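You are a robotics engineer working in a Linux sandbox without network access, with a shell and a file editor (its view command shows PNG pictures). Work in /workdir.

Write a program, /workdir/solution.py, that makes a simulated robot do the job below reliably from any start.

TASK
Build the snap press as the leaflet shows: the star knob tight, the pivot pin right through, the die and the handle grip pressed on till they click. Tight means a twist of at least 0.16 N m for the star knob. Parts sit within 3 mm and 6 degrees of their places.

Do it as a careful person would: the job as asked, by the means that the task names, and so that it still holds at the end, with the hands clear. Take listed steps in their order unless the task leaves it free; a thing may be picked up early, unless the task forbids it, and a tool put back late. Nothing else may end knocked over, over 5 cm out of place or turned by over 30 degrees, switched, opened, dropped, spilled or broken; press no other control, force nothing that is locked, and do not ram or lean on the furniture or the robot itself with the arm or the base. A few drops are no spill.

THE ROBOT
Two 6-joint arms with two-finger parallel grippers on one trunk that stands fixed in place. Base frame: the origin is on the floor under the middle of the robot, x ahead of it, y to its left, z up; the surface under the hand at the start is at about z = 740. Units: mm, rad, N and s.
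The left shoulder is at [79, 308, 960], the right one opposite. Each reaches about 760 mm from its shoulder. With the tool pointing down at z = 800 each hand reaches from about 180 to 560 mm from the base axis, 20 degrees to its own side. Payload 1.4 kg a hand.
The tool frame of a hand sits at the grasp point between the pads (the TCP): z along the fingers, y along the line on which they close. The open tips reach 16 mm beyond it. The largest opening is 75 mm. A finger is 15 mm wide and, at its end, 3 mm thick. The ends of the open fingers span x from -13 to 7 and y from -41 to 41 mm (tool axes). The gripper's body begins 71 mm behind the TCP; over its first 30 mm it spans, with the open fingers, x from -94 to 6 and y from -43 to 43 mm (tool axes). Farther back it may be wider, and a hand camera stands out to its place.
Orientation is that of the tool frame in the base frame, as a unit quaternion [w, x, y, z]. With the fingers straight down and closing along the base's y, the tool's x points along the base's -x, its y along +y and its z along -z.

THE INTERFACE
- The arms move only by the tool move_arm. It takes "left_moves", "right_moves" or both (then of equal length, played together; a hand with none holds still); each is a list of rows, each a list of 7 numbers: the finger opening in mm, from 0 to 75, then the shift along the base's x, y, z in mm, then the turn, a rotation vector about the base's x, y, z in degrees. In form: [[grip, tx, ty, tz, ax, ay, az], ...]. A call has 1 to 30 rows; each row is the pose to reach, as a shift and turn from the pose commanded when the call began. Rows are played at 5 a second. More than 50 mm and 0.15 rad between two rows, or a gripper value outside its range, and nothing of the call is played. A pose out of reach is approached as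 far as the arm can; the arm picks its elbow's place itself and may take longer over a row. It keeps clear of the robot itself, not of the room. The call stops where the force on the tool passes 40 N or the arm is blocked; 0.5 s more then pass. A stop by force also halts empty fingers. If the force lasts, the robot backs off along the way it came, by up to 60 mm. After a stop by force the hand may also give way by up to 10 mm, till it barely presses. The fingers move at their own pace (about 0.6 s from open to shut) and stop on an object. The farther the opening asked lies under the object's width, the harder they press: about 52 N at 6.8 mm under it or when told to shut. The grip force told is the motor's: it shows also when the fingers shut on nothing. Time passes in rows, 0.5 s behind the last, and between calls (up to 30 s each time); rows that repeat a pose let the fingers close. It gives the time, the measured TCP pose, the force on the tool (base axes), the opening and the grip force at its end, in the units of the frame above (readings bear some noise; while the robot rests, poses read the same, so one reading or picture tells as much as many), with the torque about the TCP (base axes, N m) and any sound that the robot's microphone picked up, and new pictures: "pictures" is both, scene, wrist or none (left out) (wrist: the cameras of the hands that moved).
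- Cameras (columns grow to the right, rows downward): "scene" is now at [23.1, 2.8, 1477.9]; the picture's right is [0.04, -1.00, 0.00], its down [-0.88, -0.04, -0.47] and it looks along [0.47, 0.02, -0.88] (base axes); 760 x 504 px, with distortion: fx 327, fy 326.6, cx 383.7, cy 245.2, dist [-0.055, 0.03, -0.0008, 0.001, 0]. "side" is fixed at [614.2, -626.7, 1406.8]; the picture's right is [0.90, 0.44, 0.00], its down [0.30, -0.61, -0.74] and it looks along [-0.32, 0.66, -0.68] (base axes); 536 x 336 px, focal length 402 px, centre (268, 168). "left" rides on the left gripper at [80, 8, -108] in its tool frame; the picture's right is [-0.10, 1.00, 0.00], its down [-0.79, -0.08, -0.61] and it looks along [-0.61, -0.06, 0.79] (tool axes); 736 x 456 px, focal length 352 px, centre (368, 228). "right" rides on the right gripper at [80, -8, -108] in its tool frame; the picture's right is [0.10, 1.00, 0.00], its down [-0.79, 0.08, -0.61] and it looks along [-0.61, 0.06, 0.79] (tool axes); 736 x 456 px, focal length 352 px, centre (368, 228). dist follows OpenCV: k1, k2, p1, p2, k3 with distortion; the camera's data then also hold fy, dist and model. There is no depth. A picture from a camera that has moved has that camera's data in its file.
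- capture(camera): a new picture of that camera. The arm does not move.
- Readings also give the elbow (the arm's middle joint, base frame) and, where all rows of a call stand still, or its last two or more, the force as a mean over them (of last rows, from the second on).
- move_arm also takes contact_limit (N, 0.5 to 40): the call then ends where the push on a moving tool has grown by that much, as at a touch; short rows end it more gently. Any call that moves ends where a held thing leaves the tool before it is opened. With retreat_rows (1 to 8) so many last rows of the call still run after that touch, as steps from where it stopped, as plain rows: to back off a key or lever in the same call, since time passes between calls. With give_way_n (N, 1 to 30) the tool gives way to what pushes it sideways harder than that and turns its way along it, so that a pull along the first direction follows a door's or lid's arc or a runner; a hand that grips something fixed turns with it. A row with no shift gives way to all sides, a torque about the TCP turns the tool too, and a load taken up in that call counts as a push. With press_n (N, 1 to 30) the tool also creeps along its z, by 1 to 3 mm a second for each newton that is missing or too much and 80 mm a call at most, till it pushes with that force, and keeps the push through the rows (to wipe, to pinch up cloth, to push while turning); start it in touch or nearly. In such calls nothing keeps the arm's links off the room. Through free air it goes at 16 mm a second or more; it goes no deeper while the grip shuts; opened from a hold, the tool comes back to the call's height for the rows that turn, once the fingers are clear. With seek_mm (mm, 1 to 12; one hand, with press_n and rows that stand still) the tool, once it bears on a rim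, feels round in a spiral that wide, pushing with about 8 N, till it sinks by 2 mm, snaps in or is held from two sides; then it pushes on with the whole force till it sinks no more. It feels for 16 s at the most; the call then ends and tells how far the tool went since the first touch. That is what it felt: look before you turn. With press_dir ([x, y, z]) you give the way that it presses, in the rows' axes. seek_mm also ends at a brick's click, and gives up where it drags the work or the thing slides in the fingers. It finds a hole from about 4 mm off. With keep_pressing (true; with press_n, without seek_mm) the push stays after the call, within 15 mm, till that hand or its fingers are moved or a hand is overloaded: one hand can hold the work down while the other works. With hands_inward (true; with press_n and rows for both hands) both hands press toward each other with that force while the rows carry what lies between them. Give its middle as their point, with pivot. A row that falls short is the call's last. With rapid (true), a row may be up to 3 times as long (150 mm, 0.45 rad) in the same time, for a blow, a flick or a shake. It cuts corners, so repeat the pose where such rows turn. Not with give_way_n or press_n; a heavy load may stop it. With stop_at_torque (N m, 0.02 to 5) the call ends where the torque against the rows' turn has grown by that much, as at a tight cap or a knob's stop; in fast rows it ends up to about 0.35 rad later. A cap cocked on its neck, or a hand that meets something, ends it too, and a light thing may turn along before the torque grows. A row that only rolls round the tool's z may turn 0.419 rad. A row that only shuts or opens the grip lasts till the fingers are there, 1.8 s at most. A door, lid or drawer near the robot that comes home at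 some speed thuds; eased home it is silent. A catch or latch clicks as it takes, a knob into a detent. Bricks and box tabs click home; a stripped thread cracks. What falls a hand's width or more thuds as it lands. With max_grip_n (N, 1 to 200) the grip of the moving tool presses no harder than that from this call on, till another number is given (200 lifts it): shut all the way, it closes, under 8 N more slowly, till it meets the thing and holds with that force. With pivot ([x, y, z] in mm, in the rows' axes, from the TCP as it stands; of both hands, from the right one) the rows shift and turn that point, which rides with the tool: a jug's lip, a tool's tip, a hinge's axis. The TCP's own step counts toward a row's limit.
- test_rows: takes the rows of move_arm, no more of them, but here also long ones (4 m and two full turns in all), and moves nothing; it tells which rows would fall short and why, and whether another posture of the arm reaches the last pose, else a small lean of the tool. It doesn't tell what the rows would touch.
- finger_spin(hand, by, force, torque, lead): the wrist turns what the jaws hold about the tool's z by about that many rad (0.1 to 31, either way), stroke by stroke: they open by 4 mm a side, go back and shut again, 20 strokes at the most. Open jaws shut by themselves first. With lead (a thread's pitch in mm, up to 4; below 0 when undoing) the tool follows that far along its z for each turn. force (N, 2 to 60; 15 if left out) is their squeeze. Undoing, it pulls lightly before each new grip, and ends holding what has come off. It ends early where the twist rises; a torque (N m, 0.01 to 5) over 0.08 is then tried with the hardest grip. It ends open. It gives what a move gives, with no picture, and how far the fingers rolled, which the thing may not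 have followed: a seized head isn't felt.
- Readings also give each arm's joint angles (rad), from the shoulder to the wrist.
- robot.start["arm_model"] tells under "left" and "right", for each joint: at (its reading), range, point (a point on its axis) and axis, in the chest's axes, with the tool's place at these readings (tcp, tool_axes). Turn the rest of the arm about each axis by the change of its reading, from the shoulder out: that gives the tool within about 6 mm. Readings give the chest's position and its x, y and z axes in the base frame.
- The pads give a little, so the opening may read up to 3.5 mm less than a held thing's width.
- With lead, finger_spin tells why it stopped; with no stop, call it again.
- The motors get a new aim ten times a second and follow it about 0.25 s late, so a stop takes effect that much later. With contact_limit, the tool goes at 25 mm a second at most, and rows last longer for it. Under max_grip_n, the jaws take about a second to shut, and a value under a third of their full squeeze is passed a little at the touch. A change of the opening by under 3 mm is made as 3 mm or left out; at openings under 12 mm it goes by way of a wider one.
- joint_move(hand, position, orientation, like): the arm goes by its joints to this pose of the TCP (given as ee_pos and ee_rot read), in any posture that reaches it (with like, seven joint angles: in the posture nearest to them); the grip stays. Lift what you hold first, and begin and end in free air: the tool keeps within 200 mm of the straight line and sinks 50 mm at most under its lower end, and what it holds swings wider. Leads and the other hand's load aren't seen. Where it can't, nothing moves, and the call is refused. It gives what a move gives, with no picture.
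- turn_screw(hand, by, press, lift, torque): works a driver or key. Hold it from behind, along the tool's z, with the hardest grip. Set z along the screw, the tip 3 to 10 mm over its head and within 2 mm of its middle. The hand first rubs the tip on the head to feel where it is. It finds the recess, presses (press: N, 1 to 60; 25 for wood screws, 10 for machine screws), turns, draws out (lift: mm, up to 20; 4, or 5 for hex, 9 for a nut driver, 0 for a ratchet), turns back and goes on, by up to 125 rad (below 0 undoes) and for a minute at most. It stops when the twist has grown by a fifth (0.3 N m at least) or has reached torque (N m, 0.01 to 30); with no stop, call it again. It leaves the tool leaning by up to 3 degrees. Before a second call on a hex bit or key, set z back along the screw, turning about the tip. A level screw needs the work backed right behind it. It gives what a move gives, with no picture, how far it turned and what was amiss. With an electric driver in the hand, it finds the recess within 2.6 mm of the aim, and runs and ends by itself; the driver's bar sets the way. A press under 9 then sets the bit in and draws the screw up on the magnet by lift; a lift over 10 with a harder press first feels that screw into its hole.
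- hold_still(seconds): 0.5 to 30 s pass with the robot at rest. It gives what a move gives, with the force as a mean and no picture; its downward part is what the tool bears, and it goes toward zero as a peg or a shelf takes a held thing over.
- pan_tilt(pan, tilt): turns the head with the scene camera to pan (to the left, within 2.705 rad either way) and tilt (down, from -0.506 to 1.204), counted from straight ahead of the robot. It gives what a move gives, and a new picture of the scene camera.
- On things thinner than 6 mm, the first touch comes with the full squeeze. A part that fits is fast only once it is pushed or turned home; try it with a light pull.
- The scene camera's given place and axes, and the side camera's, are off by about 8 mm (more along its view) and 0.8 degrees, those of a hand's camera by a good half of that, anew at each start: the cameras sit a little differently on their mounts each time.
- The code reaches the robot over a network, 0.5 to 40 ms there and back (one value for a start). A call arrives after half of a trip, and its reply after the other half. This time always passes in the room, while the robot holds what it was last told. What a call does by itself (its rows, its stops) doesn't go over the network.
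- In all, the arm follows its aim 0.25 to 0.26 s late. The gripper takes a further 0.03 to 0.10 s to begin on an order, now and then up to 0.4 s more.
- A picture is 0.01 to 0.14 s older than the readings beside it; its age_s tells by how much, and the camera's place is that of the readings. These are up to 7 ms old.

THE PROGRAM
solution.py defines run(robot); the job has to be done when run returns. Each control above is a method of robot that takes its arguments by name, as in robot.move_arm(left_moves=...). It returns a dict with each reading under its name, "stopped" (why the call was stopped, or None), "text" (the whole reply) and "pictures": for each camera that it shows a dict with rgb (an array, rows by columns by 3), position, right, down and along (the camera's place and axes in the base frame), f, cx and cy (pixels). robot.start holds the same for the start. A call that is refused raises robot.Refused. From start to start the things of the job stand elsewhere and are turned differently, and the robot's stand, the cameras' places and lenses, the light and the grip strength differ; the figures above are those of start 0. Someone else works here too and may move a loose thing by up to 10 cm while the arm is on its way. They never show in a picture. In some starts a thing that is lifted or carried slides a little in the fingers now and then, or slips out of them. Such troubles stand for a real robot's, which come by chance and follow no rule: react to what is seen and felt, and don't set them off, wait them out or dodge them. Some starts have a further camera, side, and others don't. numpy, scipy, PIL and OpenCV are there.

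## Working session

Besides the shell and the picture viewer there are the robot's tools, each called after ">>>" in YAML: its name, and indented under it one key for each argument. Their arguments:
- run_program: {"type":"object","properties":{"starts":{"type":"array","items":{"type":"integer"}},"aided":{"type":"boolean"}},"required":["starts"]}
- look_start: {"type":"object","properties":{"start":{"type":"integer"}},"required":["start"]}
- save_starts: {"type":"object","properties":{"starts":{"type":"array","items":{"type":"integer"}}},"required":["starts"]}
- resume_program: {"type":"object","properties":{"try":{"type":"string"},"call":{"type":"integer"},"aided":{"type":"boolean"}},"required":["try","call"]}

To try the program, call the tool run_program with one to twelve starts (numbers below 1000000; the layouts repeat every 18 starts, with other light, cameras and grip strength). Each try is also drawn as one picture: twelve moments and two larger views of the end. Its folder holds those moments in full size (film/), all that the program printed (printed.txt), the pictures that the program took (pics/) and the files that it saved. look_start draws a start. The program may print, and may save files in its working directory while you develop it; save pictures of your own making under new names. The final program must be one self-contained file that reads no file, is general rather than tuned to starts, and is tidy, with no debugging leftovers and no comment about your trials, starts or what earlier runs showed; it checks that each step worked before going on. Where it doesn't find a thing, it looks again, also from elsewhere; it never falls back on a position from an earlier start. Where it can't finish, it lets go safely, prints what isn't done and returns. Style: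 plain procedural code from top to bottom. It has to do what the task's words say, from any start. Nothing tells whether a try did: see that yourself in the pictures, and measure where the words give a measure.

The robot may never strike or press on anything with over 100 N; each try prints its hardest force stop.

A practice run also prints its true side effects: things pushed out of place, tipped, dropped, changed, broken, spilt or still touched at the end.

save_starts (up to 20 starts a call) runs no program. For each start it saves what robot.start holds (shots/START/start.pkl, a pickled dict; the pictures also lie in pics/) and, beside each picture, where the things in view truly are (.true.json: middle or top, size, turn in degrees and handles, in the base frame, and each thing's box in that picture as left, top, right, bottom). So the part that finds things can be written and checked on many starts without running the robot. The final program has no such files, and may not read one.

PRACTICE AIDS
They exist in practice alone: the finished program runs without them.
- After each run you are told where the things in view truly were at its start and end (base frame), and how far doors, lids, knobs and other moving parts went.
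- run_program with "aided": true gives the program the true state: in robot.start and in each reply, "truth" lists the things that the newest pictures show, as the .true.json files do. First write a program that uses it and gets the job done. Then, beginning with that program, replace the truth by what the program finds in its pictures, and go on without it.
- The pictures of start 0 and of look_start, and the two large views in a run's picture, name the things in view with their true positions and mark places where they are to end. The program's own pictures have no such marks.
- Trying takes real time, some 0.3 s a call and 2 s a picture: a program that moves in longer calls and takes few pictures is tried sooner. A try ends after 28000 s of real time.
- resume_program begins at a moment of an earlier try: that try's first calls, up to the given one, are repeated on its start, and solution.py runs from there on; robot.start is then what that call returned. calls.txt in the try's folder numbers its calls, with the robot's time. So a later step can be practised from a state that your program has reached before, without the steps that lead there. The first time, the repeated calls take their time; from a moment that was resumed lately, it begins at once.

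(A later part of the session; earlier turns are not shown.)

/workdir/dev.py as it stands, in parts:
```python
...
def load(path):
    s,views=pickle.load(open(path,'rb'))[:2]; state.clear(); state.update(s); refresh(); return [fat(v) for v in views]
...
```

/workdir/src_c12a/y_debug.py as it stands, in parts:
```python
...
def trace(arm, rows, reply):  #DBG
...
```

```bash
cd /workdir && cat > t67.py <<'E'
import pickle,sys,numpy as np,glob
np.set_printoptions(precision=1,suppress=True,linewidth=220,sign=' ')
def tr(run):
    f=open(glob.glob('runs/'+run+'*/trace.pkl')[0],'rb'); out=[]
    while True:
        try: out.append(pickle.load(f))
        except EOFError: return out
if __name__=='__main__':
    T=tr(sys.argv[1]); a,b=int(sys.argv[2]),int(sys.argv[3]); last={}
    for c,h,aim,read,F,M,w,g,t in T:
        p=last.get(h,(aim,read)); last[h]=(aim,read)
        if a<=c<=b: print(c,h[0],'%.0f'%t,'daim',(aim-p[0])*1000,'dread',(read-p[1])*1000,'lag',(aim-read)*1000,'F',np.array(F),'q',read.round(2).tolist() if c%10==0 else '')
E
python3 t67.py 050_start123 487 516
```

```text
487 r 1064 daim [1758.2 1231.7 -659.1 -770.  -654.4 1014.2] dread [1752.3 1211.4 -641.5 -771.  -650.7 1013. ] lag [  8.7  12.9 -12.8   1.2  -9.2  -4. ] F [-0.9 -1.4  0.6] q 
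488 l 1064 daim [  7.9  17.9 -48.3  30.5 -26.5  12.7] dread [  6.7  -0.3 -24.4  11.8 -26.1   7. ] lag [  16.5   33.2 -102.6   89.2  -46.3   -5.8] F [-2.3  1.4 -1.6] q 
489 l 1065 daim [  4.2  12.6 -15.4  13.9  -0.    5.4] dread [  2.8   9.1 -25.   25.   -4.8   4.9] lag [ 17.9  36.7 -93.   78.1 -41.6  -5.4] F [-0.2 -0.3 -0.4] q 
490 l 1066 daim [ 2.7  5.1  6.7 -7.1  3.7  1.9] dread [  4.2   3.3   7.9 -10.6  -2.2  -1.9] lag [ 16.4  38.5 -94.3  81.6 -35.7  -1.6] F [-0.2 -0.3  1.1] q [-0.31, 0.64, -0.17, -1.24, -0.36, -0.47]
491 l 1067 daim [-0.4  2.9 -0.   1.8  5.2  3. ] dread [ 0.4  2.3  2.9 -0.6  0.1  3.9] lag [ 15.7  39.1 -97.3  84.1 -30.6  -2.5] F [ 4.1 -1.9  0.7] q 
492 l 1068 daim [  3.2  -8.5  16.7 -16.8  -2.9  -1.5] dread [ 1.7  0.1  0.  -0.   1.9  0. ] lag [ 17.2  30.5 -80.6  67.3 -35.4  -4. ] F [ 0.5 -0.5  0.3] q 
493 l 1069 daim [  1.9  -8.5  16.5 -16.7  -4.1  -1.5] dread [  2.2  -0.6  21.2 -25.6  -1.7  -0. ] lag [ 16.9  22.7 -85.3  76.2 -37.8  -5.5] F [ 6.3 -1.3  0.5] q 
494 l 1069 daim [ 0.3 -6.9 -2.3  4.5 -3.2 -1.7] dread [-0.6 -0.8  0.9  4.9 -0.1  0. ] lag [ 17.8  16.6 -88.5  75.8 -40.9  -7.2] F [ 5.3 -1.1 -1.1] q 
495 l 1070 daim [-20.  -18.4  87.5 -78.1  41.    6.4] dread [-14.3 -17.4  74.6 -68.7  36.9   1. ] lag [ 12.1  15.7 -75.7  66.4 -36.8  -1.9] F [ 6.1 -1.  -1.4] q 
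496 l 1071 daim [  0.1   3.7 -61.2  68.  -13.2 -24.7] dread [  0.8  -5.4 -39.   48.1 -10.8 -22. ] lag [ 11.4  24.7 -97.9  86.4 -39.1  -4.5] F [ 1.5 -0.4 -0.9] q 
497 l 1077 daim [1048.3 -863.2  468.3  871.   412.9  436.2] dread [1048.4 -853.9  420.6  921.6  404.9  425. ] lag [ 11.3  15.4 -50.2  35.8 -31.1   6.7] F [ 1.6  0.6  0. ] q 
498 r 1083 daim [-1758.2 -1231.7   659.1   770.    654.4 -1014.2] dread [-1744.2 -1207.6   641.    764.5   641.8 -1016. ] lag [ -5.3 -11.2   5.3   6.7   3.4  -2.2] F [ 1.3  0.1  0.4] q 
499 l 1090 daim [-1042.5   852.8  -447.8  -891.1  -427.   -443.4] dread [-1044.1   833.2  -395.8  -936.8  -415.3  -426.9] lag [  12.9   35.  -102.2   81.5  -42.7   -9.8] F [-1.5  1.2  0.3] q 
500 r 1092 daim [ 0.  0.  0.  0.  0.  0.] dread [ 0.  -0.2  1.4 -0.3 -0.  -0. ] lag [ -5.3 -11.    3.8   6.9   3.4  -2.2] F [ 0.4 -0.5  0.1] q [-0.75, -0.21, 0.24, -0.3, -0.03, -0.0]
501 r 1098 daim [ 1503.1   742.9   288.  -2140.8   272.6   -26.8] dread [ 1491.3   725.8   287.9 -2124.    280.1   -25. ] lag [ 6.5  6.2  4.  -9.9 -4.1 -3.9] F [ 0.1  0.7  2.4] q 
502 l 1098 daim [  5.9  40.4 -72.4  42.9 -23.9  13.1] dread [  4.4  37.6 -67.9  36.2 -20.6   2.9] lag [  14.4   37.8 -106.7   88.2  -46.     0.4] F [-5.7  1.  -0.6] q 
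503 l 1099 daim [ 3.8 -0.4  0.5  3.1 -2.8  8.4] dread [ 2.  -0.9 -7.   7.  -7.  13. ] lag [ 16.2  38.3 -99.1  84.3 -41.8  -4.2] F [ 0.3 -0.3 -0.7] q 
504 l 1100 daim [ 3.2 -0.5  7.  -2.7  2.9 -1.1] dread [ 4.2  2.8  0.6 -1.2 -2.2 -2. ] lag [ 15.2  35.  -92.8  82.8 -36.7  -3.3] F [-0.2  0.   0.1] q 
505 l 1101 daim [ 0.3 -2.6  6.4 -1.8  4.5  0.2] dread [-1.3 -0.5  5.6 -0.2  4.2  2.9] lag [ 16.8  32.9 -92.   81.2 -36.5  -6.1] F [ 1.7 -0.7 -0.4] q 
506 l 1102 daim [  0.7  15.7  11.6 -11.7   4.9  -6.2] dread [ 1.8 16.6  8.4 -6.8  3.  -3. ] lag [ 15.7  32.1 -88.8  76.3 -34.5  -9.3] F [-1.6  0.  -0.3] q 
507 l 1103 daim [ -4.8  11.9   0.1 -35.3  -5.5  13. ] dread [ -0.5  11.1   0.8 -36.7  -0.1   9. ] lag [ 11.3  32.9 -89.6  77.7 -39.9  -5.3] F [ 2.7 -0.7  0.5] q 
508 l 1104 daim [-3.5  1.5 -1.8  1.9 -4.4  2.8] dread [-4.9  1.   1.6 -2.1 -0.   3. ] lag [ 12.7  33.4 -92.9  81.6 -44.2  -5.5] F [ 0.3 -0.1  1.4] q 
509 l 1105 daim [-2.1  0.9 -3.3  3.6 -4.3  0.3] dread [-0.8  0.5 -2.2  6.7 -8.6 -0.1] lag [ 11.4  33.9 -94.1  78.6 -40.   -5.1] F [-0.6  0.8  0.6] q 
510 l 1106 daim [-1.8  0.4 -1.5 -2.   1.2  0.6] dread [-1.2  3.  -4.7  0.3 -0.4  0.1] lag [ 10.7  31.3 -90.9  76.3 -38.4  -4.6] F [-1.3  0.3 -1.1] q [-0.32, 0.67, -0.15, -1.3, -0.37, -0.47]
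511 l 1107 daim [ 0.7 -8.5  7.9  3.7  1.9 -3. ] dread [ 0.2  0.  -0.2  1.9  0.1 -2. ] lag [ 11.2  22.7 -82.9  78.1 -36.6  -5.5] F [-3.   0.9 -1.3] q 
512 l 1108 daim [ 0.6 -8.5  7.9  2.2  1.9 -1.6] dread [ 1.3 -1.1  1.8  3.8 -0.2  0. ] lag [ 10.5  15.3 -76.7  76.4 -34.5  -7.1] F [ 1.9 -0.7  0.1] q 
513 l 1108 daim [ 0.2 -7.8  6.5 -0.9  2.  -1.5] dread [-1.4 -7.2 12.3 -3.7  4.1 -0. ] lag [ 12.1  14.7 -82.5  79.2 -36.7  -8.6] F [ 1.7 -0.8 -0.9] q 
514 l 1109 daim [-10.2 -15.3  81.4 -81.5  35.9   8.2] dread [ -9.9 -21.4  74.2 -77.5  33.1  -0.1] lag [ 11.9  20.8 -75.3  75.2 -33.9  -0.3] F [ 2.6 -1.2  0.9] q 
515 l 1110 daim [  6.9 -27.3 -50.4  78.5 -14.1 -33.3] dread [  3.2 -24.5 -28.8  68.   -6.9 -21. ] lag [ 15.6  17.9 -96.9  85.7 -41.1 -12.7] F [-0.6  0.1 -0.8] q 
516 l 1116 daim [1042.5 -852.8  447.8  891.1  427.   443.4] dread [1045.5 -855.2  406.4  941.3  416.7  426.1] lag [ 12.6  20.3 -55.5  35.6 -30.8   4.7] F [ 1.3  0.3  1.3] q 
```

```bash
cd /workdir && cat > t68.py <<'E'
from t67 import *
for d in sorted(glob.glob('runs/04[5-9]*')+glob.glob('runs/05*')):
    try: T=tr(d[5:])
    except Exception: continue
    s=d[5:]
    for h in ('left','right'):
        L=np.array([aim-read for c,hh,aim,read,*_ in T if hh==h])*1000
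        if len(L)>20: s+=' %s %s'%(h[0],(np.percentile(L,92,axis=0)-np.percentile(L,8,axis=0))/2)
    print(s, open(d+'/notes.txt').read().count('bears'))
E
python3 t68.py
```

```text
045_start103 l [  6.5  15.1  13.6  39.4  18.9   7.7] r [ 11.1  18.   27.4  35.3  19.8  25.8] 0
045_start105 l [  5.7  13.6  13.6  22.7  16.7   9.6] r [  3.9   9.7  12.4  14.5   9.5   7.3] 3
045_start106 l [  3.7  10.7   7.9  12.9   9.7   5.6] r [  3.7  16.4  16.6  27.4  12.1   8.1] 0
045_start117 l [  4.3  14.6  10.5  22.6  18.4   6.8] r [  4.4  11.9  10.9  12.8  18.8   7.3] 0
045_start118 l [  4.   13.4   7.8   8.6  20.    6.1] r [ 4.1  8.5  7.2  6.2  6.4  6.4] 0
046_start108 l [ 7.   6.4  7.6  7.   8.7  9.4] r [ 5.3  6.8  8.3  6.   7.4  6.9] 0
046_start114 l [  3.5   8.7   8.3   9.6  13.5   6.7] r [  4.5  17.6  11.1  30.   16.5   6.1] 1
046_start120 l [  9.4   9.    9.   19.1  25.3   5.3] r [  3.1  10.3  11.9  13.4  10.6   7.2] 0
046_start124 l [  3.8  10.3   9.2  13.5  10.    5.8] r [  4.1  14.6  11.5  25.9  13.6   8.7] 0
046_start136 l [  4.2   7.9  10.   13.   14.1   9.9] r [  6.9  18.5  15.8  27.1  18.9   6. ] 0
047_start109 l [  4.3  10.7  11.1  18.5  13.2   5.8] r [  6.   13.2  25.7  29.3  16.8  10.2] 0
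047_start110 l [  4.    9.8  11.3  11.5  11.    6.8] r [  4.6  15.6  12.   34.1  14.4   7.2] 0
047_start111 l [  4.9  12.6  16.   17.3  13.9   7. ] r [  3.8  10.7  12.5  11.7  10.6   7.7] 0
047_start112 l [  4.4   9.6  12.   17.3  17.1   5.5] r [  4.5  10.5   9.8  12.5  11.4   6.6] 0
047_start113 l [  4.1  15.6  12.1  14.3  16.1   6.1] r [  4.1   7.9  12.7  11.8  11.6   8.4] 0
048_start110 l [  3.3  11.6   9.1  14.8  26.    7.2] 0
049_start115 l [  4.7   8.7   6.9  15.6   7.6   5.7] r [  3.3  13.3  14.2  17.8  12.6   8.1] 0
049_start116 l [  5.2  26.7  16.6  17.3  27.5   7.2] r [  4.4  10.   12.8  14.7   8.9  10.4] 1
049_start119 l [  3.5  28.4  15.4   9.3  17.3   4. ] r [ 3.1  6.4  4.2  5.8  4.8  5.2] 0
049_start121 l [  4.1  17.2  13.9  33.5  14.4   6.3] r [  5.6   9.4  12.7  11.3  12.7   8.5] 2
049_start122 l [ 10.4  31.6  14.1  16.4  44.1   6.6] r [  4.2  10.4   9.8  12.8   7.    7.8] 1
050_start123 l [  9.8  27.   54.   59.7  24.9  19.2] r [  3.4   9.3  12.5  13.    8.2   6.4] 13
050_start125 l [  5.8  12.   13.4  17.7  15.3  10.7] r [  4.6  19.5   9.6  24.6  18.9   6. ] 0
050_start126 l [  4.8  11.7  13.5  13.5  20.9   6.1] r [  4.4  14.1  13.6  36.1  19.1   7. ] 1
050_start128 l [  3.6   9.3  10.3  12.8  13.8   6.7] r [  4.3  12.4   9.5  29.7  12.4   6.5] 0
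050_start137 l [  4.5   9.5   8.2  10.3  18.4   5.5] r [  5.1  11.2  11.8  13.6  10.6   8.3] 1
```

```bash
cd /workdir && python3 t67.py 050_start123 412 486 | cut -c1-200; grep -n -A1 "^578\|^579\|^57[0-9]" runs/050_start123/calls.txt | cut -c1-300 | head -20
```

```text
412 l 903 daim [ -681.6  1323.   -822.4 -1008.3   -44.3   -59. ] dread [ -678.1  1317.8  -825.6 -1003.8   -40.4   -50.9] lag [-1.5  4.5 -2.3  2.8 -2.2 -5.9] F [-3.  -1.2  0.8] q 
413 l 904 daim [ -10.3  170.7 -281.4  144.8   10.1   -0.8] dread [  -5.7  178.8 -288.1  148.6    5.3   -5.1] lag [-6.1 -3.6  4.4 -0.9  2.6 -1.6] F [-9.5 -1.7  1.2] q 
414 l 905 daim [-3.5 -6.7  5.7 -3.2  4.5  3.4] dread [ -6.2   1.4 -15.6  12.3   1.7  -1.9] lag [ -3.5 -11.7  25.7 -16.5   5.4   3.7] F [-2.8  0.4 -0.7] q 
415 l 906 daim [   1.1  110.6 -169.6   54.9    4.7    6.7] dread [   3.7   85.1 -141.4   16.9    3.2    6. ] lag [-6.1 13.8 -2.5 21.5  6.9  4.4] F [ 0.7 -0.6 -0.3] q 
416 l 907 daim [ -0.3  24.1 -30.1  34.2   1.3   2. ] dread [ -4.3  34.9 -35.2  47.8   2.2   3. ] lag [-2.1  3.   2.6  7.9  6.   3.5] F [-9.  -0.4  1.9] q 
417 l 907 daim [ 1.2 -2.2 -5.4 -2.2 -0.2 -0.2] dread [  1.6   5.4 -13.8  10.    1.9   2. ] lag [-2.4 -4.6 11.  -4.4  3.9  1.2] F [-4.5  0.7  0.8] q 
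418 l 908 daim [  0.8  -6.6   5.8 -10.4  -1.8  -1.8] dread [  0.5  -1.8  11.9 -10.2  -0.1   0. ] lag [-2.  -9.4  4.9 -4.5  2.3 -0.6] F [-9.2  0.   1. ] q 
419 l 909 daim [ 0.6 -5.6 -3.1 -2.4 -1.7 -1.8] dread [  0.5 -12.3   0.   -3.8   0.1  -2. ] lag [-1.9 -2.8  1.9 -3.   0.5 -0.4] F [-9.5 -0.1  1.5] q 
420 l 910 daim [  0.9  35.9 -37.8  12.1  -0.5   0.4] dread [ -0.9  33.  -36.    9.    0.   -0. ] lag [ 0.  0.  0.  0.  0.  0.] F [-15.9  -0.4   1.8] q [0.04, 1.42, -1.08, -1.11, 0.01, -0.11]
421 l 911 daim [ 1.9 -6.5 10.5 -6.6 -2.3  0.1] dread [ 1.9 -6.5 10.5 -6.6 -2.3  0.1] lag [ 0.  0.  0.  0.  0.  0.] F [-9.   0.6  1.6] q 
422 l 912 daim [  0.1  27.4 -62.6  33.4  -0.2  -0.4] dread [ 1.   9.2 -2.9 10.1 -1.7  1.9] lag [ -1.   18.2 -59.7  23.4   1.5  -2.4] F [-2.5 -0.5 -1.2] q 
423 l 913 daim [  2.1 -12.8  51.5 -25.1  -1.7   0.4] dread [ 1.2  5.5 -8.2 -1.7 -0.2 -2. ] lag [ 0.  0.  0.  0.  0.  0.] F [-4.7  0.3  0.6] q 
424 l 914 daim [ -0.6  16.6 -54.2  26.9   1.   -0.4] dread [  0.  -18.6   0.5 -13.5   0.    0. ] lag [ -0.6  35.2 -54.7  40.4   1.   -0.4] F [ 5.1  0.8 -1.5] q 
425 l 915 daim [ -0.6  41.1 -76.2  48.8   1.   -0.4] dread [ -1.2   0.8 -21.4  14.6   0.2   1.9] lag [   0.1   75.5 -109.5   74.6    1.8   -2.8] F [-11.   -1.    1.6] q 
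426 l 916 daim [ -0.4 -75.  109.7 -74.5  -1.8   1.8] dread [ 0.2  3.1 26.8  0.5  0.  -2. ] lag [ -0.4  -2.6 -26.6  -0.3  -0.    1.1] F [-13.2  -0.7   0.2] q 
427 l 919 daim [ 0.  0.  0.  0.  0.  0.] dread [  0.1 -29.2  -5.8 -22.4   0.   -0. ] lag [ -0.5  26.6 -20.8  22.1  -0.1   1.1] F [-3.9  0.1 -0.7] q 
428 l 920 daim [ 0.  0.  0.  0.  0.  0.] dread [ 0.2  6.  -6.8  1.2  0.1 -0. ] lag [ -0.7  20.5 -14.   20.9  -0.1   1.1] F [ 1.1  0.3 -0.1] q 
429 l 922 daim [   2.7 -318.   499.3 -156.1   -0.7   -4.3] dread [   1.8 -305.7  490.1 -139.    -0.     0. ] lag [ 0.2  8.3 -4.8  3.8 -0.8 -3.3] F [ 8.2 -0.1 -0.7] q 
430 l 926 daim [  685.5 -1316.1   860.1   933.9    32.7    54.6] dread [  664.5 -1304.7   801.2   960.1    41.8    70.1] lag [ 21.1  -3.1  54.1 -22.4  -9.9 -18.8] F [ 0.  -0.3  0.3] q [0.71, -0.22, 0.
431 l 929 daim [ 0.  0.  0.  0.  0.  0.] dread [-1.7  0.   0.  -0.   0.2 -0. ] lag [ 22.8  -3.1  54.1 -22.4 -10.1 -18.7] F [ 0.4 -0.3  1.1] q 
432 l 933 daim [-1266.9   917.2  -729.4  -297.5  -164.1   345.6] dread [-1237.6   884.   -680.5  -315.5  -160.2   328.1] lag [ -6.4  30.1   5.2  -4.4 -13.9  -1.2] F [-1.6  0.1  1.3] q 
433 l 936 daim [ 65.5 -93.9 241.3 -89.3 754.6 769.7] dread [ 53.  -60.6 215.2 -72.  761.3 753.8] lag [  6.   -3.2  31.2 -21.8 -20.6  14.6] F [ 1.7 -0.9  0.4] q 
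434 l 939 daim [  412.7   -96.2    80.2  -283.8  -524.4 -1480.7] dread [  419.5  -103.3    90.2  -302.6  -548.4 -1469.8] lag [-0.8  3.9 21.2 -2.9  3.4  3.7] F [ 1.9 -0.5  0.4] q 
435 l 941 daim [ 143.1 -350.5  486.4 -232.3 -178.1  331.5] dread [ 139.1 -348.9  478.4 -219.7 -164.7  333.9] lag [  3.2   2.3  29.2 -15.4 -10.    1.3] F [ 2.2 -0.1  0.3] q 
436 l 944 daim [ 216.6  612.7 -932.3  667.3 -416.7 -776.3] dread [ 225.1  606.2 -934.3  661.6 -444.9 -761. ] lag [ -5.2   8.7  31.3  -9.7  18.2 -14. ] F [-2.6 -1.1 -0.2] q 
437 l 947 daim [ 429.  -988.4  853.4  235.6  528.7  810.4] dread [ 414.6 -977.1  835.9  240.8  544.7  794.1] lag [  9.2  -2.6  48.8 -14.9   2.2   2.4] F [ 0.4  1.1  0.9] q 
438 l 955 daim [ 0.  0.  0.  0.  0.  0.] dread [ 0.8 -1.9  2.1  3.   3.5  9.9] lag [  8.4  -0.7  46.7 -18.   -1.3  -7.5] F [ 0.5  0.  -0.2] q 
439 l 959 daim [ -716.   1313.3  -772.9 -1069.7    85.9    82.6] dread [ -705.2  1289.7  -726.  -1091.7    83.7    68.1] lag [-2.5 23.  -0.2  3.9  0.8  7. ] F [-2.6 -0.3  0.8] q 
440 l 960 daim [  -0.9  181.6 -267.2  142.3   -2.5    7.3] dread [  -0.8  178.2 -262.   129.9    4.8    7.1] lag [-2.6 26.3 -5.4 16.4 -6.4  7.3] F [-8.7  0.2  1.8] q [0.02, 1.25, -0.78, -1.27, 0.13, 0
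441 l 961 daim [-0.2  2.8 -4.6 10.1 -5.5  0.2] dread [-1.1  3.2 -4.8 11.1 -4.8  3.9] lag [-1.6 25.9 -5.2 15.4 -7.1  3.5] F [-9.5 -0.3  0.9] q 
442 l 962 daim [  4.3 -26.6   5.5 -15.3   7.3  -4.4] dread [  4.5 -10.8  -3.6  -5.3   3.9  -2. ] lag [-1.9 10.1  3.9  5.4 -3.7  1.1] F [10.6  0.1 -2.2] q 
443 l 963 daim [ 0.  0.  0.  0.  0.  0.] dread [-1.   1.4  0.5  0.3 -2.  -0. ] lag [-0.9  8.7  3.4  5.1 -1.7  1.1] F [ 3.  -0.5 -1.2] q 
444 l 965 daim [  -4.1 -166.3  230.1  -61.4    0.3    0.2] dread [  -3.8 -169.1  238.9  -68.1    2.    -0. ] lag [-1.1 11.5 -5.4 11.8 -3.5  1.3] F [ 8.   0.  -2.4] q 
445 l 969 daim [  716.8 -1304.8   809.1   994.    -85.6   -85.9] dread [  703.3 -1288.    756.9  1021.    -82.5   -76.9] lag [ 12.4  -5.3  46.8 -15.2  -6.6  -7.7] F [ 1.2 -0.1 -0.1] q 
446 l 971 daim [ 0.  0.  0.  0.  0.  0.] dread [-1.5 -1.4  0.4 -0.2  0.3  1.9] lag [ 13.9  -3.8  46.4 -15.   -6.9  -9.6] F [ 0.9  0.4  0.9] q 
447 l 976 daim [-1517.8   755.5  -396.4  -573.7   370.3   871.5] dread [-1503.2   732.8  -370.5  -562.1   382.    857. ] lag [ -0.7  19.   20.5 -26.7 -18.6   4.8] F [-0.1  0.4 -0.2] q 
448 l 980 daim [ 506.   324.1 -614.8  544.7  166.2  326.2] dread [ 499.3  377.3 -699.4  577.5  180.1  331.9] lag [  6.  -34.2 105.2 -59.5 -32.5  -0.9] F [-1.4  0.8 -0.8] q 
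449 l 982 daim [ 273.5  -39.6   45.2 -283.2 -589.1 -884.5] dread [ 275.8  -76.1  122.6 -331.4 -608.  -879.9] lag [  3.8   2.4  27.8 -11.3 -13.6  -5.5] F [-1.  -0.3 -0.1] q 
450 l 986 daim [  278.5   143.7  -171.9   166.1  -304.9 -1390.4] dread [  285.2   168.6  -234.    206.2  -337.  -1389. ] lag [ -2.9 -22.5  89.9 -51.4  18.4  -6.9] F [-3.5 -2.  -1.7] q [0.28, 0.99, -0.
451 l 988 daim [-208.2 -635.3 1061.7 -730.7  302.2  757.5] dread [-200.6 -665.4 1104.1 -771.7  302.1  745. ] lag [-10.5   7.6  47.5 -10.3  18.5   5.6] F [ 0.7  0.8  0.2] q 
452 l 991 daim [ 668.  -548.9   77.7  875.7   55.2  320. ] dread [ 638.5 -533.6   72.   882.8   81.8  337. ] lag [ 18.9  -7.7  53.2 -17.5  -8.  -11.4] F [ 0.5  0.8  0.7] q 
453 l 997 daim [ 0.  0.  0.  0.  0.  0.] dread [ 0.3 -4.8  2.4  0.1  0.2  3. ] lag [ 18.7  -3.   50.8 -17.6  -8.2 -14.4] F [ 0.3  0.5  0.6] q 
454 l 1001 daim [-697.9 1414.7 -924.2 -942.2  187.9 1604.8] dread [-683.2 1405.3 -924.1 -904.   211.9 1596. ] lag [  3.9   6.5  50.7 -55.8 -32.2  -5.5] F [-9.8 -0.6  1.6] q 
455 l 1003 daim [   7.7  150.1 -162.7   12.9  -34.4   -8.9] dread [   2.6  155.6 -160.8    8.8  -26.9   -6. ] lag [  9.1   1.   48.7 -51.7 -39.7  -8.5] F [-6.8  0.1  0.5] q 
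456 l 1004 daim [ 7.  -4.7 -0.5  2.3 -8.5 -4.5] dread [  6.3   4.3 -32.6  16.9 -14.2  -3. ] lag [  9.8  -8.   80.8 -66.4 -34.1 -10. ] F [-4.9  0.3  0.2] q 
457 l 1005 daim [-12.4   7.3 -80.4  66.5  35.   10.9] dread [  -6.7   32.3 -134.5   89.4   30.1    1.9] lag [  4.2 -33.  134.9 -89.3 -29.1  -1.1] F [-8.2  0.3  1.1] q 
458 l 1008 daim [ 0.  0.  0.  0.  0.  0.] dread [ -0.    5.3  11.8 -10.6  -2.    0.1] lag [  4.2 -38.3 123.1 -78.6 -27.1  -1.2] F [ 5.1  1.3  0.6] q 
459 l 1009 daim [  -2.1   37.7 -215.3  155.9   38.1   11.1] dread [  2.2  -0.7 -92.2  77.3  11.    9.9] lag [ 0.  0.  0.  0.  0.  0.] F [-6.3  0.4  0.2] q 
460 l 1014 daim [  698.1 -1606.2  1383.3   705.6  -218.2 -1613.3] dread [  672.4 -1625.9  1427.4   670.1  -173.3 -1598.9] lag [ 25.7  19.6 -44.   35.5 -44.8 -14.4] F [ 1.4  0.1  1. ] q [0.71, -0.24, 0
461 l 1018 daim [ 0.  0.  0.  0.  0.  0.] dread [  5.9  -4.6  15.6  -1.8  -7.1 -10. ] lag [ 19.8  24.3 -59.6  37.3 -37.8  -4.4] F [ 0.3  0.4  0.5] q 
462 l 1022 daim [ -694.5  1349.8  -729.4 -1166.8   201.3  1542.1] dread [ -672.3  1369.9  -778.1 -1105.2   164.1  1526.9] lag [ -2.4   4.2 -10.9 -24.3  -0.5  10.8] F [-2.9  0.   0.5] q 
463 l 1024 daim [   4.   129.3 -193.6   31.4   -5.1    5.3] dread [  -1.2  131.3 -201.9   30.     0.2    7. ] lag [  2.9   2.2  -2.7 -22.9  -5.8   9.1] F [ 3.   1.2 -1.2] q 
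464 l 1024 daim [ 4.1 -3.9 13.7 -3.7 -4.5 -1.3] dread [ 5.7  5.1  3.3  7.2 -6.8  4. ] lag [  1.3  -6.7   7.7 -33.9  -3.5   3.8] F [-2.3 -0.3  0.5] q 
465 l 1025 daim [ 2.5 -8.3 11.8 -9.8 -0.3 -4.5] dread [ 1.  -1.6 -0.  -2.1 -0.2 -4. ] lag [  2.7 -13.4  19.6 -41.5  -3.5   3.3] F [ 6.8  0.  -2. ] q 
466 l 1026 daim [ 2.2 -7.  11.4 -7.8 -0.2 -2. ] dread [  2.9   0.6  17.1 -15.4  -1.8   0.1] lag [  2.  -21.1  13.9 -34.   -1.9   1.3] F [ 1.7  0.6 -0.8] q 
467 l 1027 daim [ -4.5  20.5 -14.   34.    2.9  -1.3] dread [-6.   2.  -6.9 17.1  4.  -2. ] lag [  3.5  -2.6   6.8 -17.   -3.    2. ] F [-9.1 -0.3  2. ] q 
468 l 1033 daim [  686.4 -1480.5   900.3  1122.8  -194.2 -1538.3] dread [  666.2 -1504.4   954.8  1075.7  -152.3 -1527. ] lag [ 23.6  21.3 -47.8  30.1 -44.9  -9.3] F [ 2.   0.8  2.1] q 
469 l 1034 daim [ 0.  0.  0.  0.  0.  0.] dread [ 0.2 -1.8  4.5 -0.7 -1.9 -0. ] lag [ 23.5  23.1 -52.2  30.8 -43.1  -9.3] F [ 1.5  0.7  0.3] q 
470 l 1038 daim [ -715.6  1323.7  -791.6 -1062.6    84.5    77.9] dread [ -703.   1339.   -801.8 -1070.8    82.     65. ] lag [ 10.9   7.8 -42.   38.9 -40.5   3.7] F [-6.  0.  0.] q [0.01, 1.1, -0.49,
471 l 1040 daim [  13.5  155.  -274.3  141.7  -42.5    4.3] dread [   9.8  133.9 -231.1  116.9  -38.     0. ] lag [ 14.6  28.9 -85.3  63.7 -45.    8. ] F [-4.1  0.4  0.3] q 
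472 l 1040 daim [  8.2  11.3 -24.1  14.8  -5.8   3.2] dread [ 10.7  10.8 -24.   14.1  -7.1   3. ] lag [ 12.1  29.4 -85.3  64.5 -43.8   8.1] F [-6.7 -0.4  0.3] q 
473 l 1041 daim [   0.8  127.3 -208.5   81.5   -1.     0.2] dread [   0.1  101.8 -167.3   57.4   -2.    -0. ] lag [  12.8   54.9 -126.5   88.6  -42.8    8.3] F [-10.8  -0.6   2.5] q 
474 l 1042 daim [ 1.4  4.9 -1.2  3.2  0.2 -0.8] dread [ 2.4  3.3 17.1 -5.7  0.3 -2.1] lag [  11.9   56.4 -144.8   97.5  -42.9    9.6] F [-9.1 -1.6  0.9] q 
475 l 1043 daim [ -0.1   6.8 -23.8  12.5  -0.1   0.8] dread [ -0.1   8.  -36.6  21.5  -2.    2. ] lag [  11.8   55.3 -132.    88.4  -41.1    8.4] F [ 0.7  0.1  0. ] q 
476 l 1044 daim [ -0.3  -7.7  21.6 -13.1   1.5  -0.5] dread [ 0.4  9.5 -2.1 -2.3  0.  -2. ] lag [  11.1   38.  -108.4   77.6  -39.6    9.8] F [ 1.8 -0.3 -0.5] q 
477 l 1044 daim [ -0.4 -14.   20.4  -9.9   1.3   0.7] dread [ 0.  -1.1  2.6  0.3 -0.   0. ] lag [ 10.7  25.2 -90.5  67.5 -38.3  10.5] F [ 3.3  0.5 -0.4] q 
478 l 1045 daim [ -0.4 -12.4  16.8  -9.2   1.4   0.8] dread [-4.5 -9.4 16.3 -9.1  3.7  4.1] lag [ 14.9  22.2 -90.   67.5 -40.6   7.2] F [11.4 -0.1 -2.4] q 
479 l 1046 daim [  1.4  45.2 -87.2  37.2  -1.3  -3. ] dread [  5.6  14.7 -39.5  14.3  -3.9  -2. ] lag [  10.7   52.6 -137.7   90.4  -38.1    6.3] F [-8.8 -0.7  1.1] q 
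480 l 1046 daim [ -1.1  21.3 -30.5  14.2   1.3  -1.4] dread [-1.3  7.5 -7.4  1.7  0.2 -0. ] lag [  10.8   66.4 -160.8  102.9  -36.9    5. ] F [-4.5 -0.1  0.5] q [0.03, 1.38, -0.96, -1.22, 0.12, 0.02]
481 l 1048 daim [ -0.6  15.5 -25.   13.1   1.1  -1.4] dread [ -0.2  13.4 -31.4  13.8   2.    0. ] lag [  10.5   68.5 -154.4  102.2  -37.7    3.6] F [-8.8 -0.1  0.7] q 
482 l 1049 daim [-0.6 -5.5 21.3 -8.8 -0.1 -1.5] dread [-3.4  0.3 14.1 -3.  -0.1  0. ] lag [  13.3   62.8 -147.2   96.4  -37.7    2.1] F [-4.1  0.2  2.5] q 
483 l 1051 daim [ 0.  0.  0.  0.  0.  0.] dread [ 2.6 -2.6  5.1 -4.   1.9  0. ] lag [  10.7   65.4 -152.3  100.5  -39.6    2. ] F [-1.  -0.7  1.1] q 
484 l 1052 daim [ -12.1 -119.4   57.5   43.5   40.    -2.2] dread [ -7.8 -93.6  25.7  57.9  28.1  -7. ] lag [   6.4   39.6 -120.6   86.   -27.7    6.8] F [ 4.7 -0.3 -0.4] q 
485 l 1056 daim [-342.7 -689.5  859.4 -129.1 -493.4 -513.3] dread [-351.5 -664.8  817.5 -113.5 -475.2 -495. ] lag [ 15.2  14.9 -78.6  70.5 -45.9 -11.5] F [ 4.6 -1.  -0.8] q 
486 r 1057 daim [ 0.  0.  0.  0.  0.  0.] dread [-1.4 -1.7 -1.3  0.5 -0.3 -1.9] lag [ 2.8 -7.4  4.8  0.2 -5.5 -5.2] F [ 0.   0.2 -0.6] q 
570:570 991.0 s move_arm
571:571 996.7 s move_arm
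572:572 1001.2 s move_arm
573:573 1001.3 s capture
574:574 1002.7 s move_arm
575:575 1003.5 s move_arm
576:576 1004.6 s move_arm
577:577 1008.0 s move_arm
578:578 1009.4 s move_arm
579:579 1013.7 s move_arm
580-580 1014.8 s pan_tilt
```

```bash
cd /workdir && wc -l src/*.py && cat src/f_move.py
```

```text
   138 src/a_poses.py
   214 src/b_shapes.py
   182 src/c_vision.py
   114 src/d_arm.py
   145 src/e_plan.py
   197 src/f_move.py
   127 src/g_calib.py
   214 src/h_find.py
   335 src/i_parts.py
   182 src/j_grasp.py
   129 src/k_hold.py
    73 src/k_room.py
   328 src/l_insert.py
    65 src/m_knob.py
   165 src/x_job.py
    56 src/y_debug.py
    13 src/z_run.py
  2677 total


# ------------------------------------------------------------------ moving

STIFFNESS = np.array([80, 80, 80, 10, 10, 10.])


class Setback(Exception):
    """Something did not go as planned; the step may be tried again."""


def partner_of(arm):
    return state['arms'][OTHER[arm['hand']]]


def take_readings(reply):
    """Notes where both arms are after a call, and whether something has clicked."""
    heard = ' '.join(line for line in reply.get('text', '').splitlines() if line.startswith('heard'))
    state['clicked'] = (state['clicked'] or 'snap' in heard or 'click' in heard) and 'pop' not in heard
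    for hand, arm in state['arms'].items():
        read = read_joints(reply, hand)
        arm['way'] = np.clip(arm['way'] + (read - arm.get('read', read)) / .004, -1, 1)
        arm['read'], arm['width'] = read, float(reply[hand + '_grip_width'])
        arm['force'] = state['site'][:3, :3] @ reply[hand + '_contact_force']
        arm['moment'] = state['site'][:3, :3] @ reply[hand + '_moment']
        place_arm(arm)


def place_arm(arm):
    arm['q'] = arm['read'] + joint_error(arm, arm['read'], arm['way'], arm['load'])
    arm['T'] = tool_at(arm, arm['q'])
    if arm['held']:
        state['things'][arm['held']['name']] = arm['T'] @ arm['held']['T']


def droop(arm, q):
    """How far the soft joints give under the weight of what the hand holds."""
    return (weight_torques(q, arm['load']) - weight_torques(q, NO_LOAD)) / STIFFNESS


def aim_for(arm, q):
    """What the joints have to be told, to stand truly at q."""
    return q - joint_error(arm, q - arm['model'][OFFSET], load=arm['load']) - droop(arm, q)


def rows_for(arm, aims, opening):
    start = arm['foot'] @ chain(arm['aim'])[6]
    return [np.r_[opening, T[:3, 3] - start[:3, 3], np.degrees(rotvec(T[:3, :3] @ start[:3, :3].T))].tolist()
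            for T in arm['foot'] @ chain(aims)[:, 6]]


def rows_between(a, b, pace):
    """Joint angles from a to b, near enough to each other for one row each."""
    T = chain(np.linspace(a, b, 21))[:, 6]
    moved = norm(np.diff(T[:, :3, 3], axis=0)).max() * 20
    turned = norm(rotvec(T[1:, :3, :3] @ np.swapaxes(T[:-1, :3, :3], 1, 2))).max() * 20
    return list(np.linspace(a, b, int(max(moved / pace, turned / min(.14, pace / 150))) + 2)[1:])


def play(arm, aims, other_aim=None, pace=46, **options):
    """Commands joint readings, one after the other, while the other arm may go to an aim of its own."""
    other = partner_of(arm)
    aims = [row for a, b in zip([arm['aim']] + aims, aims) for row in rows_between(a, b, pace)]
    for first in range(0, len(aims), 30):
        parts = [(arm, np.array(aims[first:first + 30]))]
        if other_aim is not None:
            parts.append((other, np.linspace(other['aim'], other_aim, len(parts[0][1]) + 1)[1:]))
        moves = {each['hand'] + '_moves': rows_for(each, part, each['opening']) for each, part in parts}
        reply = state['robot'].move_arm(**moves, **options)
        take_readings(reply)
        fell_short = reply['stopped'] or 'out of reach' in reply['text']
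        for each, part in parts:
            each['aim'] = each['read'] if fell_short else part[-1]
        trace(arm, moves, reply)  #DBG
        if arm['held'] and arm['width'] < arm['held']['width'] - 6:
            name = arm['held']['name']
            arm.update(held=None, load=NO_LOAD)
            lose(name, fall=300)
            raise Setback('the %s has slipped from the fingers' % name)
        if fell_short:
            break
    return reply


def move_to(arm, q, margin=15, **options):
    """Takes an arm through free air to the true joint angles q."""
    world = surroundings(arm['held'] and arm['held']['name'])
    path = find_path(arm, q, world, margin) or find_path(arm, q, world, margin / 2)
    if path is None:
        raise Setback('no free way for the %s arm' % arm['hand'])
    corners, aims = [arm['aim']] + [aim_for(arm, q) for q in path[1:]], []
    for a, b in zip(corners, corners[1:]):
        rows = rows_between(a, b, 30 if arm['held'] else 42)
        aims += [(a + rows[0]) / 2] + rows[:-1] + [(b + ([a] + rows)[-2]) / 2, b]
    reply = play(arm, aims + aims[-1:], **options)
    if reply['stopped']:
        raise Setback('the %s arm was stopped: %s' % (arm['hand'], reply['stopped']))
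    return reply


def commanded(arm):
    """The pose that the tool has been told to take."""
    q = arm['q']
    for _ in range(3):
        q = q + arm['aim'] - aim_for(arm, q)
    return tool_at(arm, q)


def follow(arm, poses, **options):
    """Commands the tool through poses, one row each."""
    q, room = joints_for(arm, np.array(poses))
    if room.min() < -.02:
        raise Setback('the %s arm does not reach far enough' % arm['hand'])
    return play(arm, [aim_for(arm, angles) for angles in q], **options)


def glide(arm, T, pace=10, **options):
    """Commands the tool along a straight line to pose T."""
    start = commanded(arm)
    way = gap(start, T)
    rows = int(max(norm(way[:3]) / pace, norm(way[3:]) / .1)) + 1
    return follow(arm, [start @ step(way * k / rows) for k in range(1, rows + 1)], **options)


def settle(arm, T, within=1.):
    """Makes up for what the soft joints leave between the tool and pose T; gives up where it bears on something."""
    for _ in range(5):
        miss = gap(arm['T'], T)
        if norm(miss[:3]) < within and norm(miss[3:]) < within * .01:
            return
        glide(arm, commanded(arm) @ step(.8 * miss))
        if norm(gap(arm['T'], commanded(arm))[:3]) > 13:
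            note('bears', arm['hand'], six(gap(T, arm['T'])), arm['force'])  #DBG
            glide(arm, arm['T'])
            return


def approach(arm, T, within):
    """Takes the tool straight to pose T, and makes sure that nothing has held it up."""
    if norm(gap(arm['T'], T)[:3]) > 4:
        glide(arm, commanded(arm) @ inv(arm['T']) @ T)
    settle(arm, T, within)
    if norm(gap(arm['T'], T)[:3]) > 6:
        raise Setback('something is in the way of the %s hand' % arm['hand'])


def set_opening(arm, opening, **options):
    arm['opening'] = float(opening)
    return play(arm, [arm['aim']] * 2, **options)


def attempt(action, *arguments):
    """Does a step and tells whether it worked."""
    try:
        action(*arguments)
        return True
    except (Setback, state['robot'].Refused) as setback:
        print('Setback:', setback)
        note('SETBACK', setback, keep('setback'))  #DBG
        return False


def park(arm):
    """Takes an arm out of the way; if the other arm hems it in, that one goes first."""
    def withdraw(which):
        q = np.array([.75 * SIDE[which['hand']], -.2, .25, -.25, 0, 0])
        if travel(which['q'], q) > 60:
            move_to(which, q)
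    if not attempt(withdraw, arm):
        withdraw(partner_of(arm))
        withdraw(arm)


def park_both():
    for arm in state['arms'].values():
        park(arm)


def ready_fingers(arm, opening, **options):
    """Sets empty fingers to an opening; the arm is parked first if they would touch something where they are."""
    openings = np.linspace(arm['opening'], opening, 6)
    if opening != arm['opening'] and clearance(arm, [arm['q']] * 6, surroundings(), openings, alone=True).min() < 5:
        park(arm)
    set_opening(arm, opening, **options)


def pushing(arm, T, force, point):
    """What the joints have to be told, to push with a force at a point while the tool stands at pose T."""
    q = joints_for(arm, T)[0]
    frames = frames_at(arm, q)
    wrench = np.r_[force, np.cross(point - frames[6, :3, 3], force)] / 1000
    return aim_for(arm, q) + screws(frames).T @ wrench / STIFFNESS


def bear(arm, poses, force, point, **options):
    """Commands the tool through poses while it pushes with a force at a point."""
    return play(arm, [pushing(arm, T, force, point) for T in poses], pace=20, **options)
```

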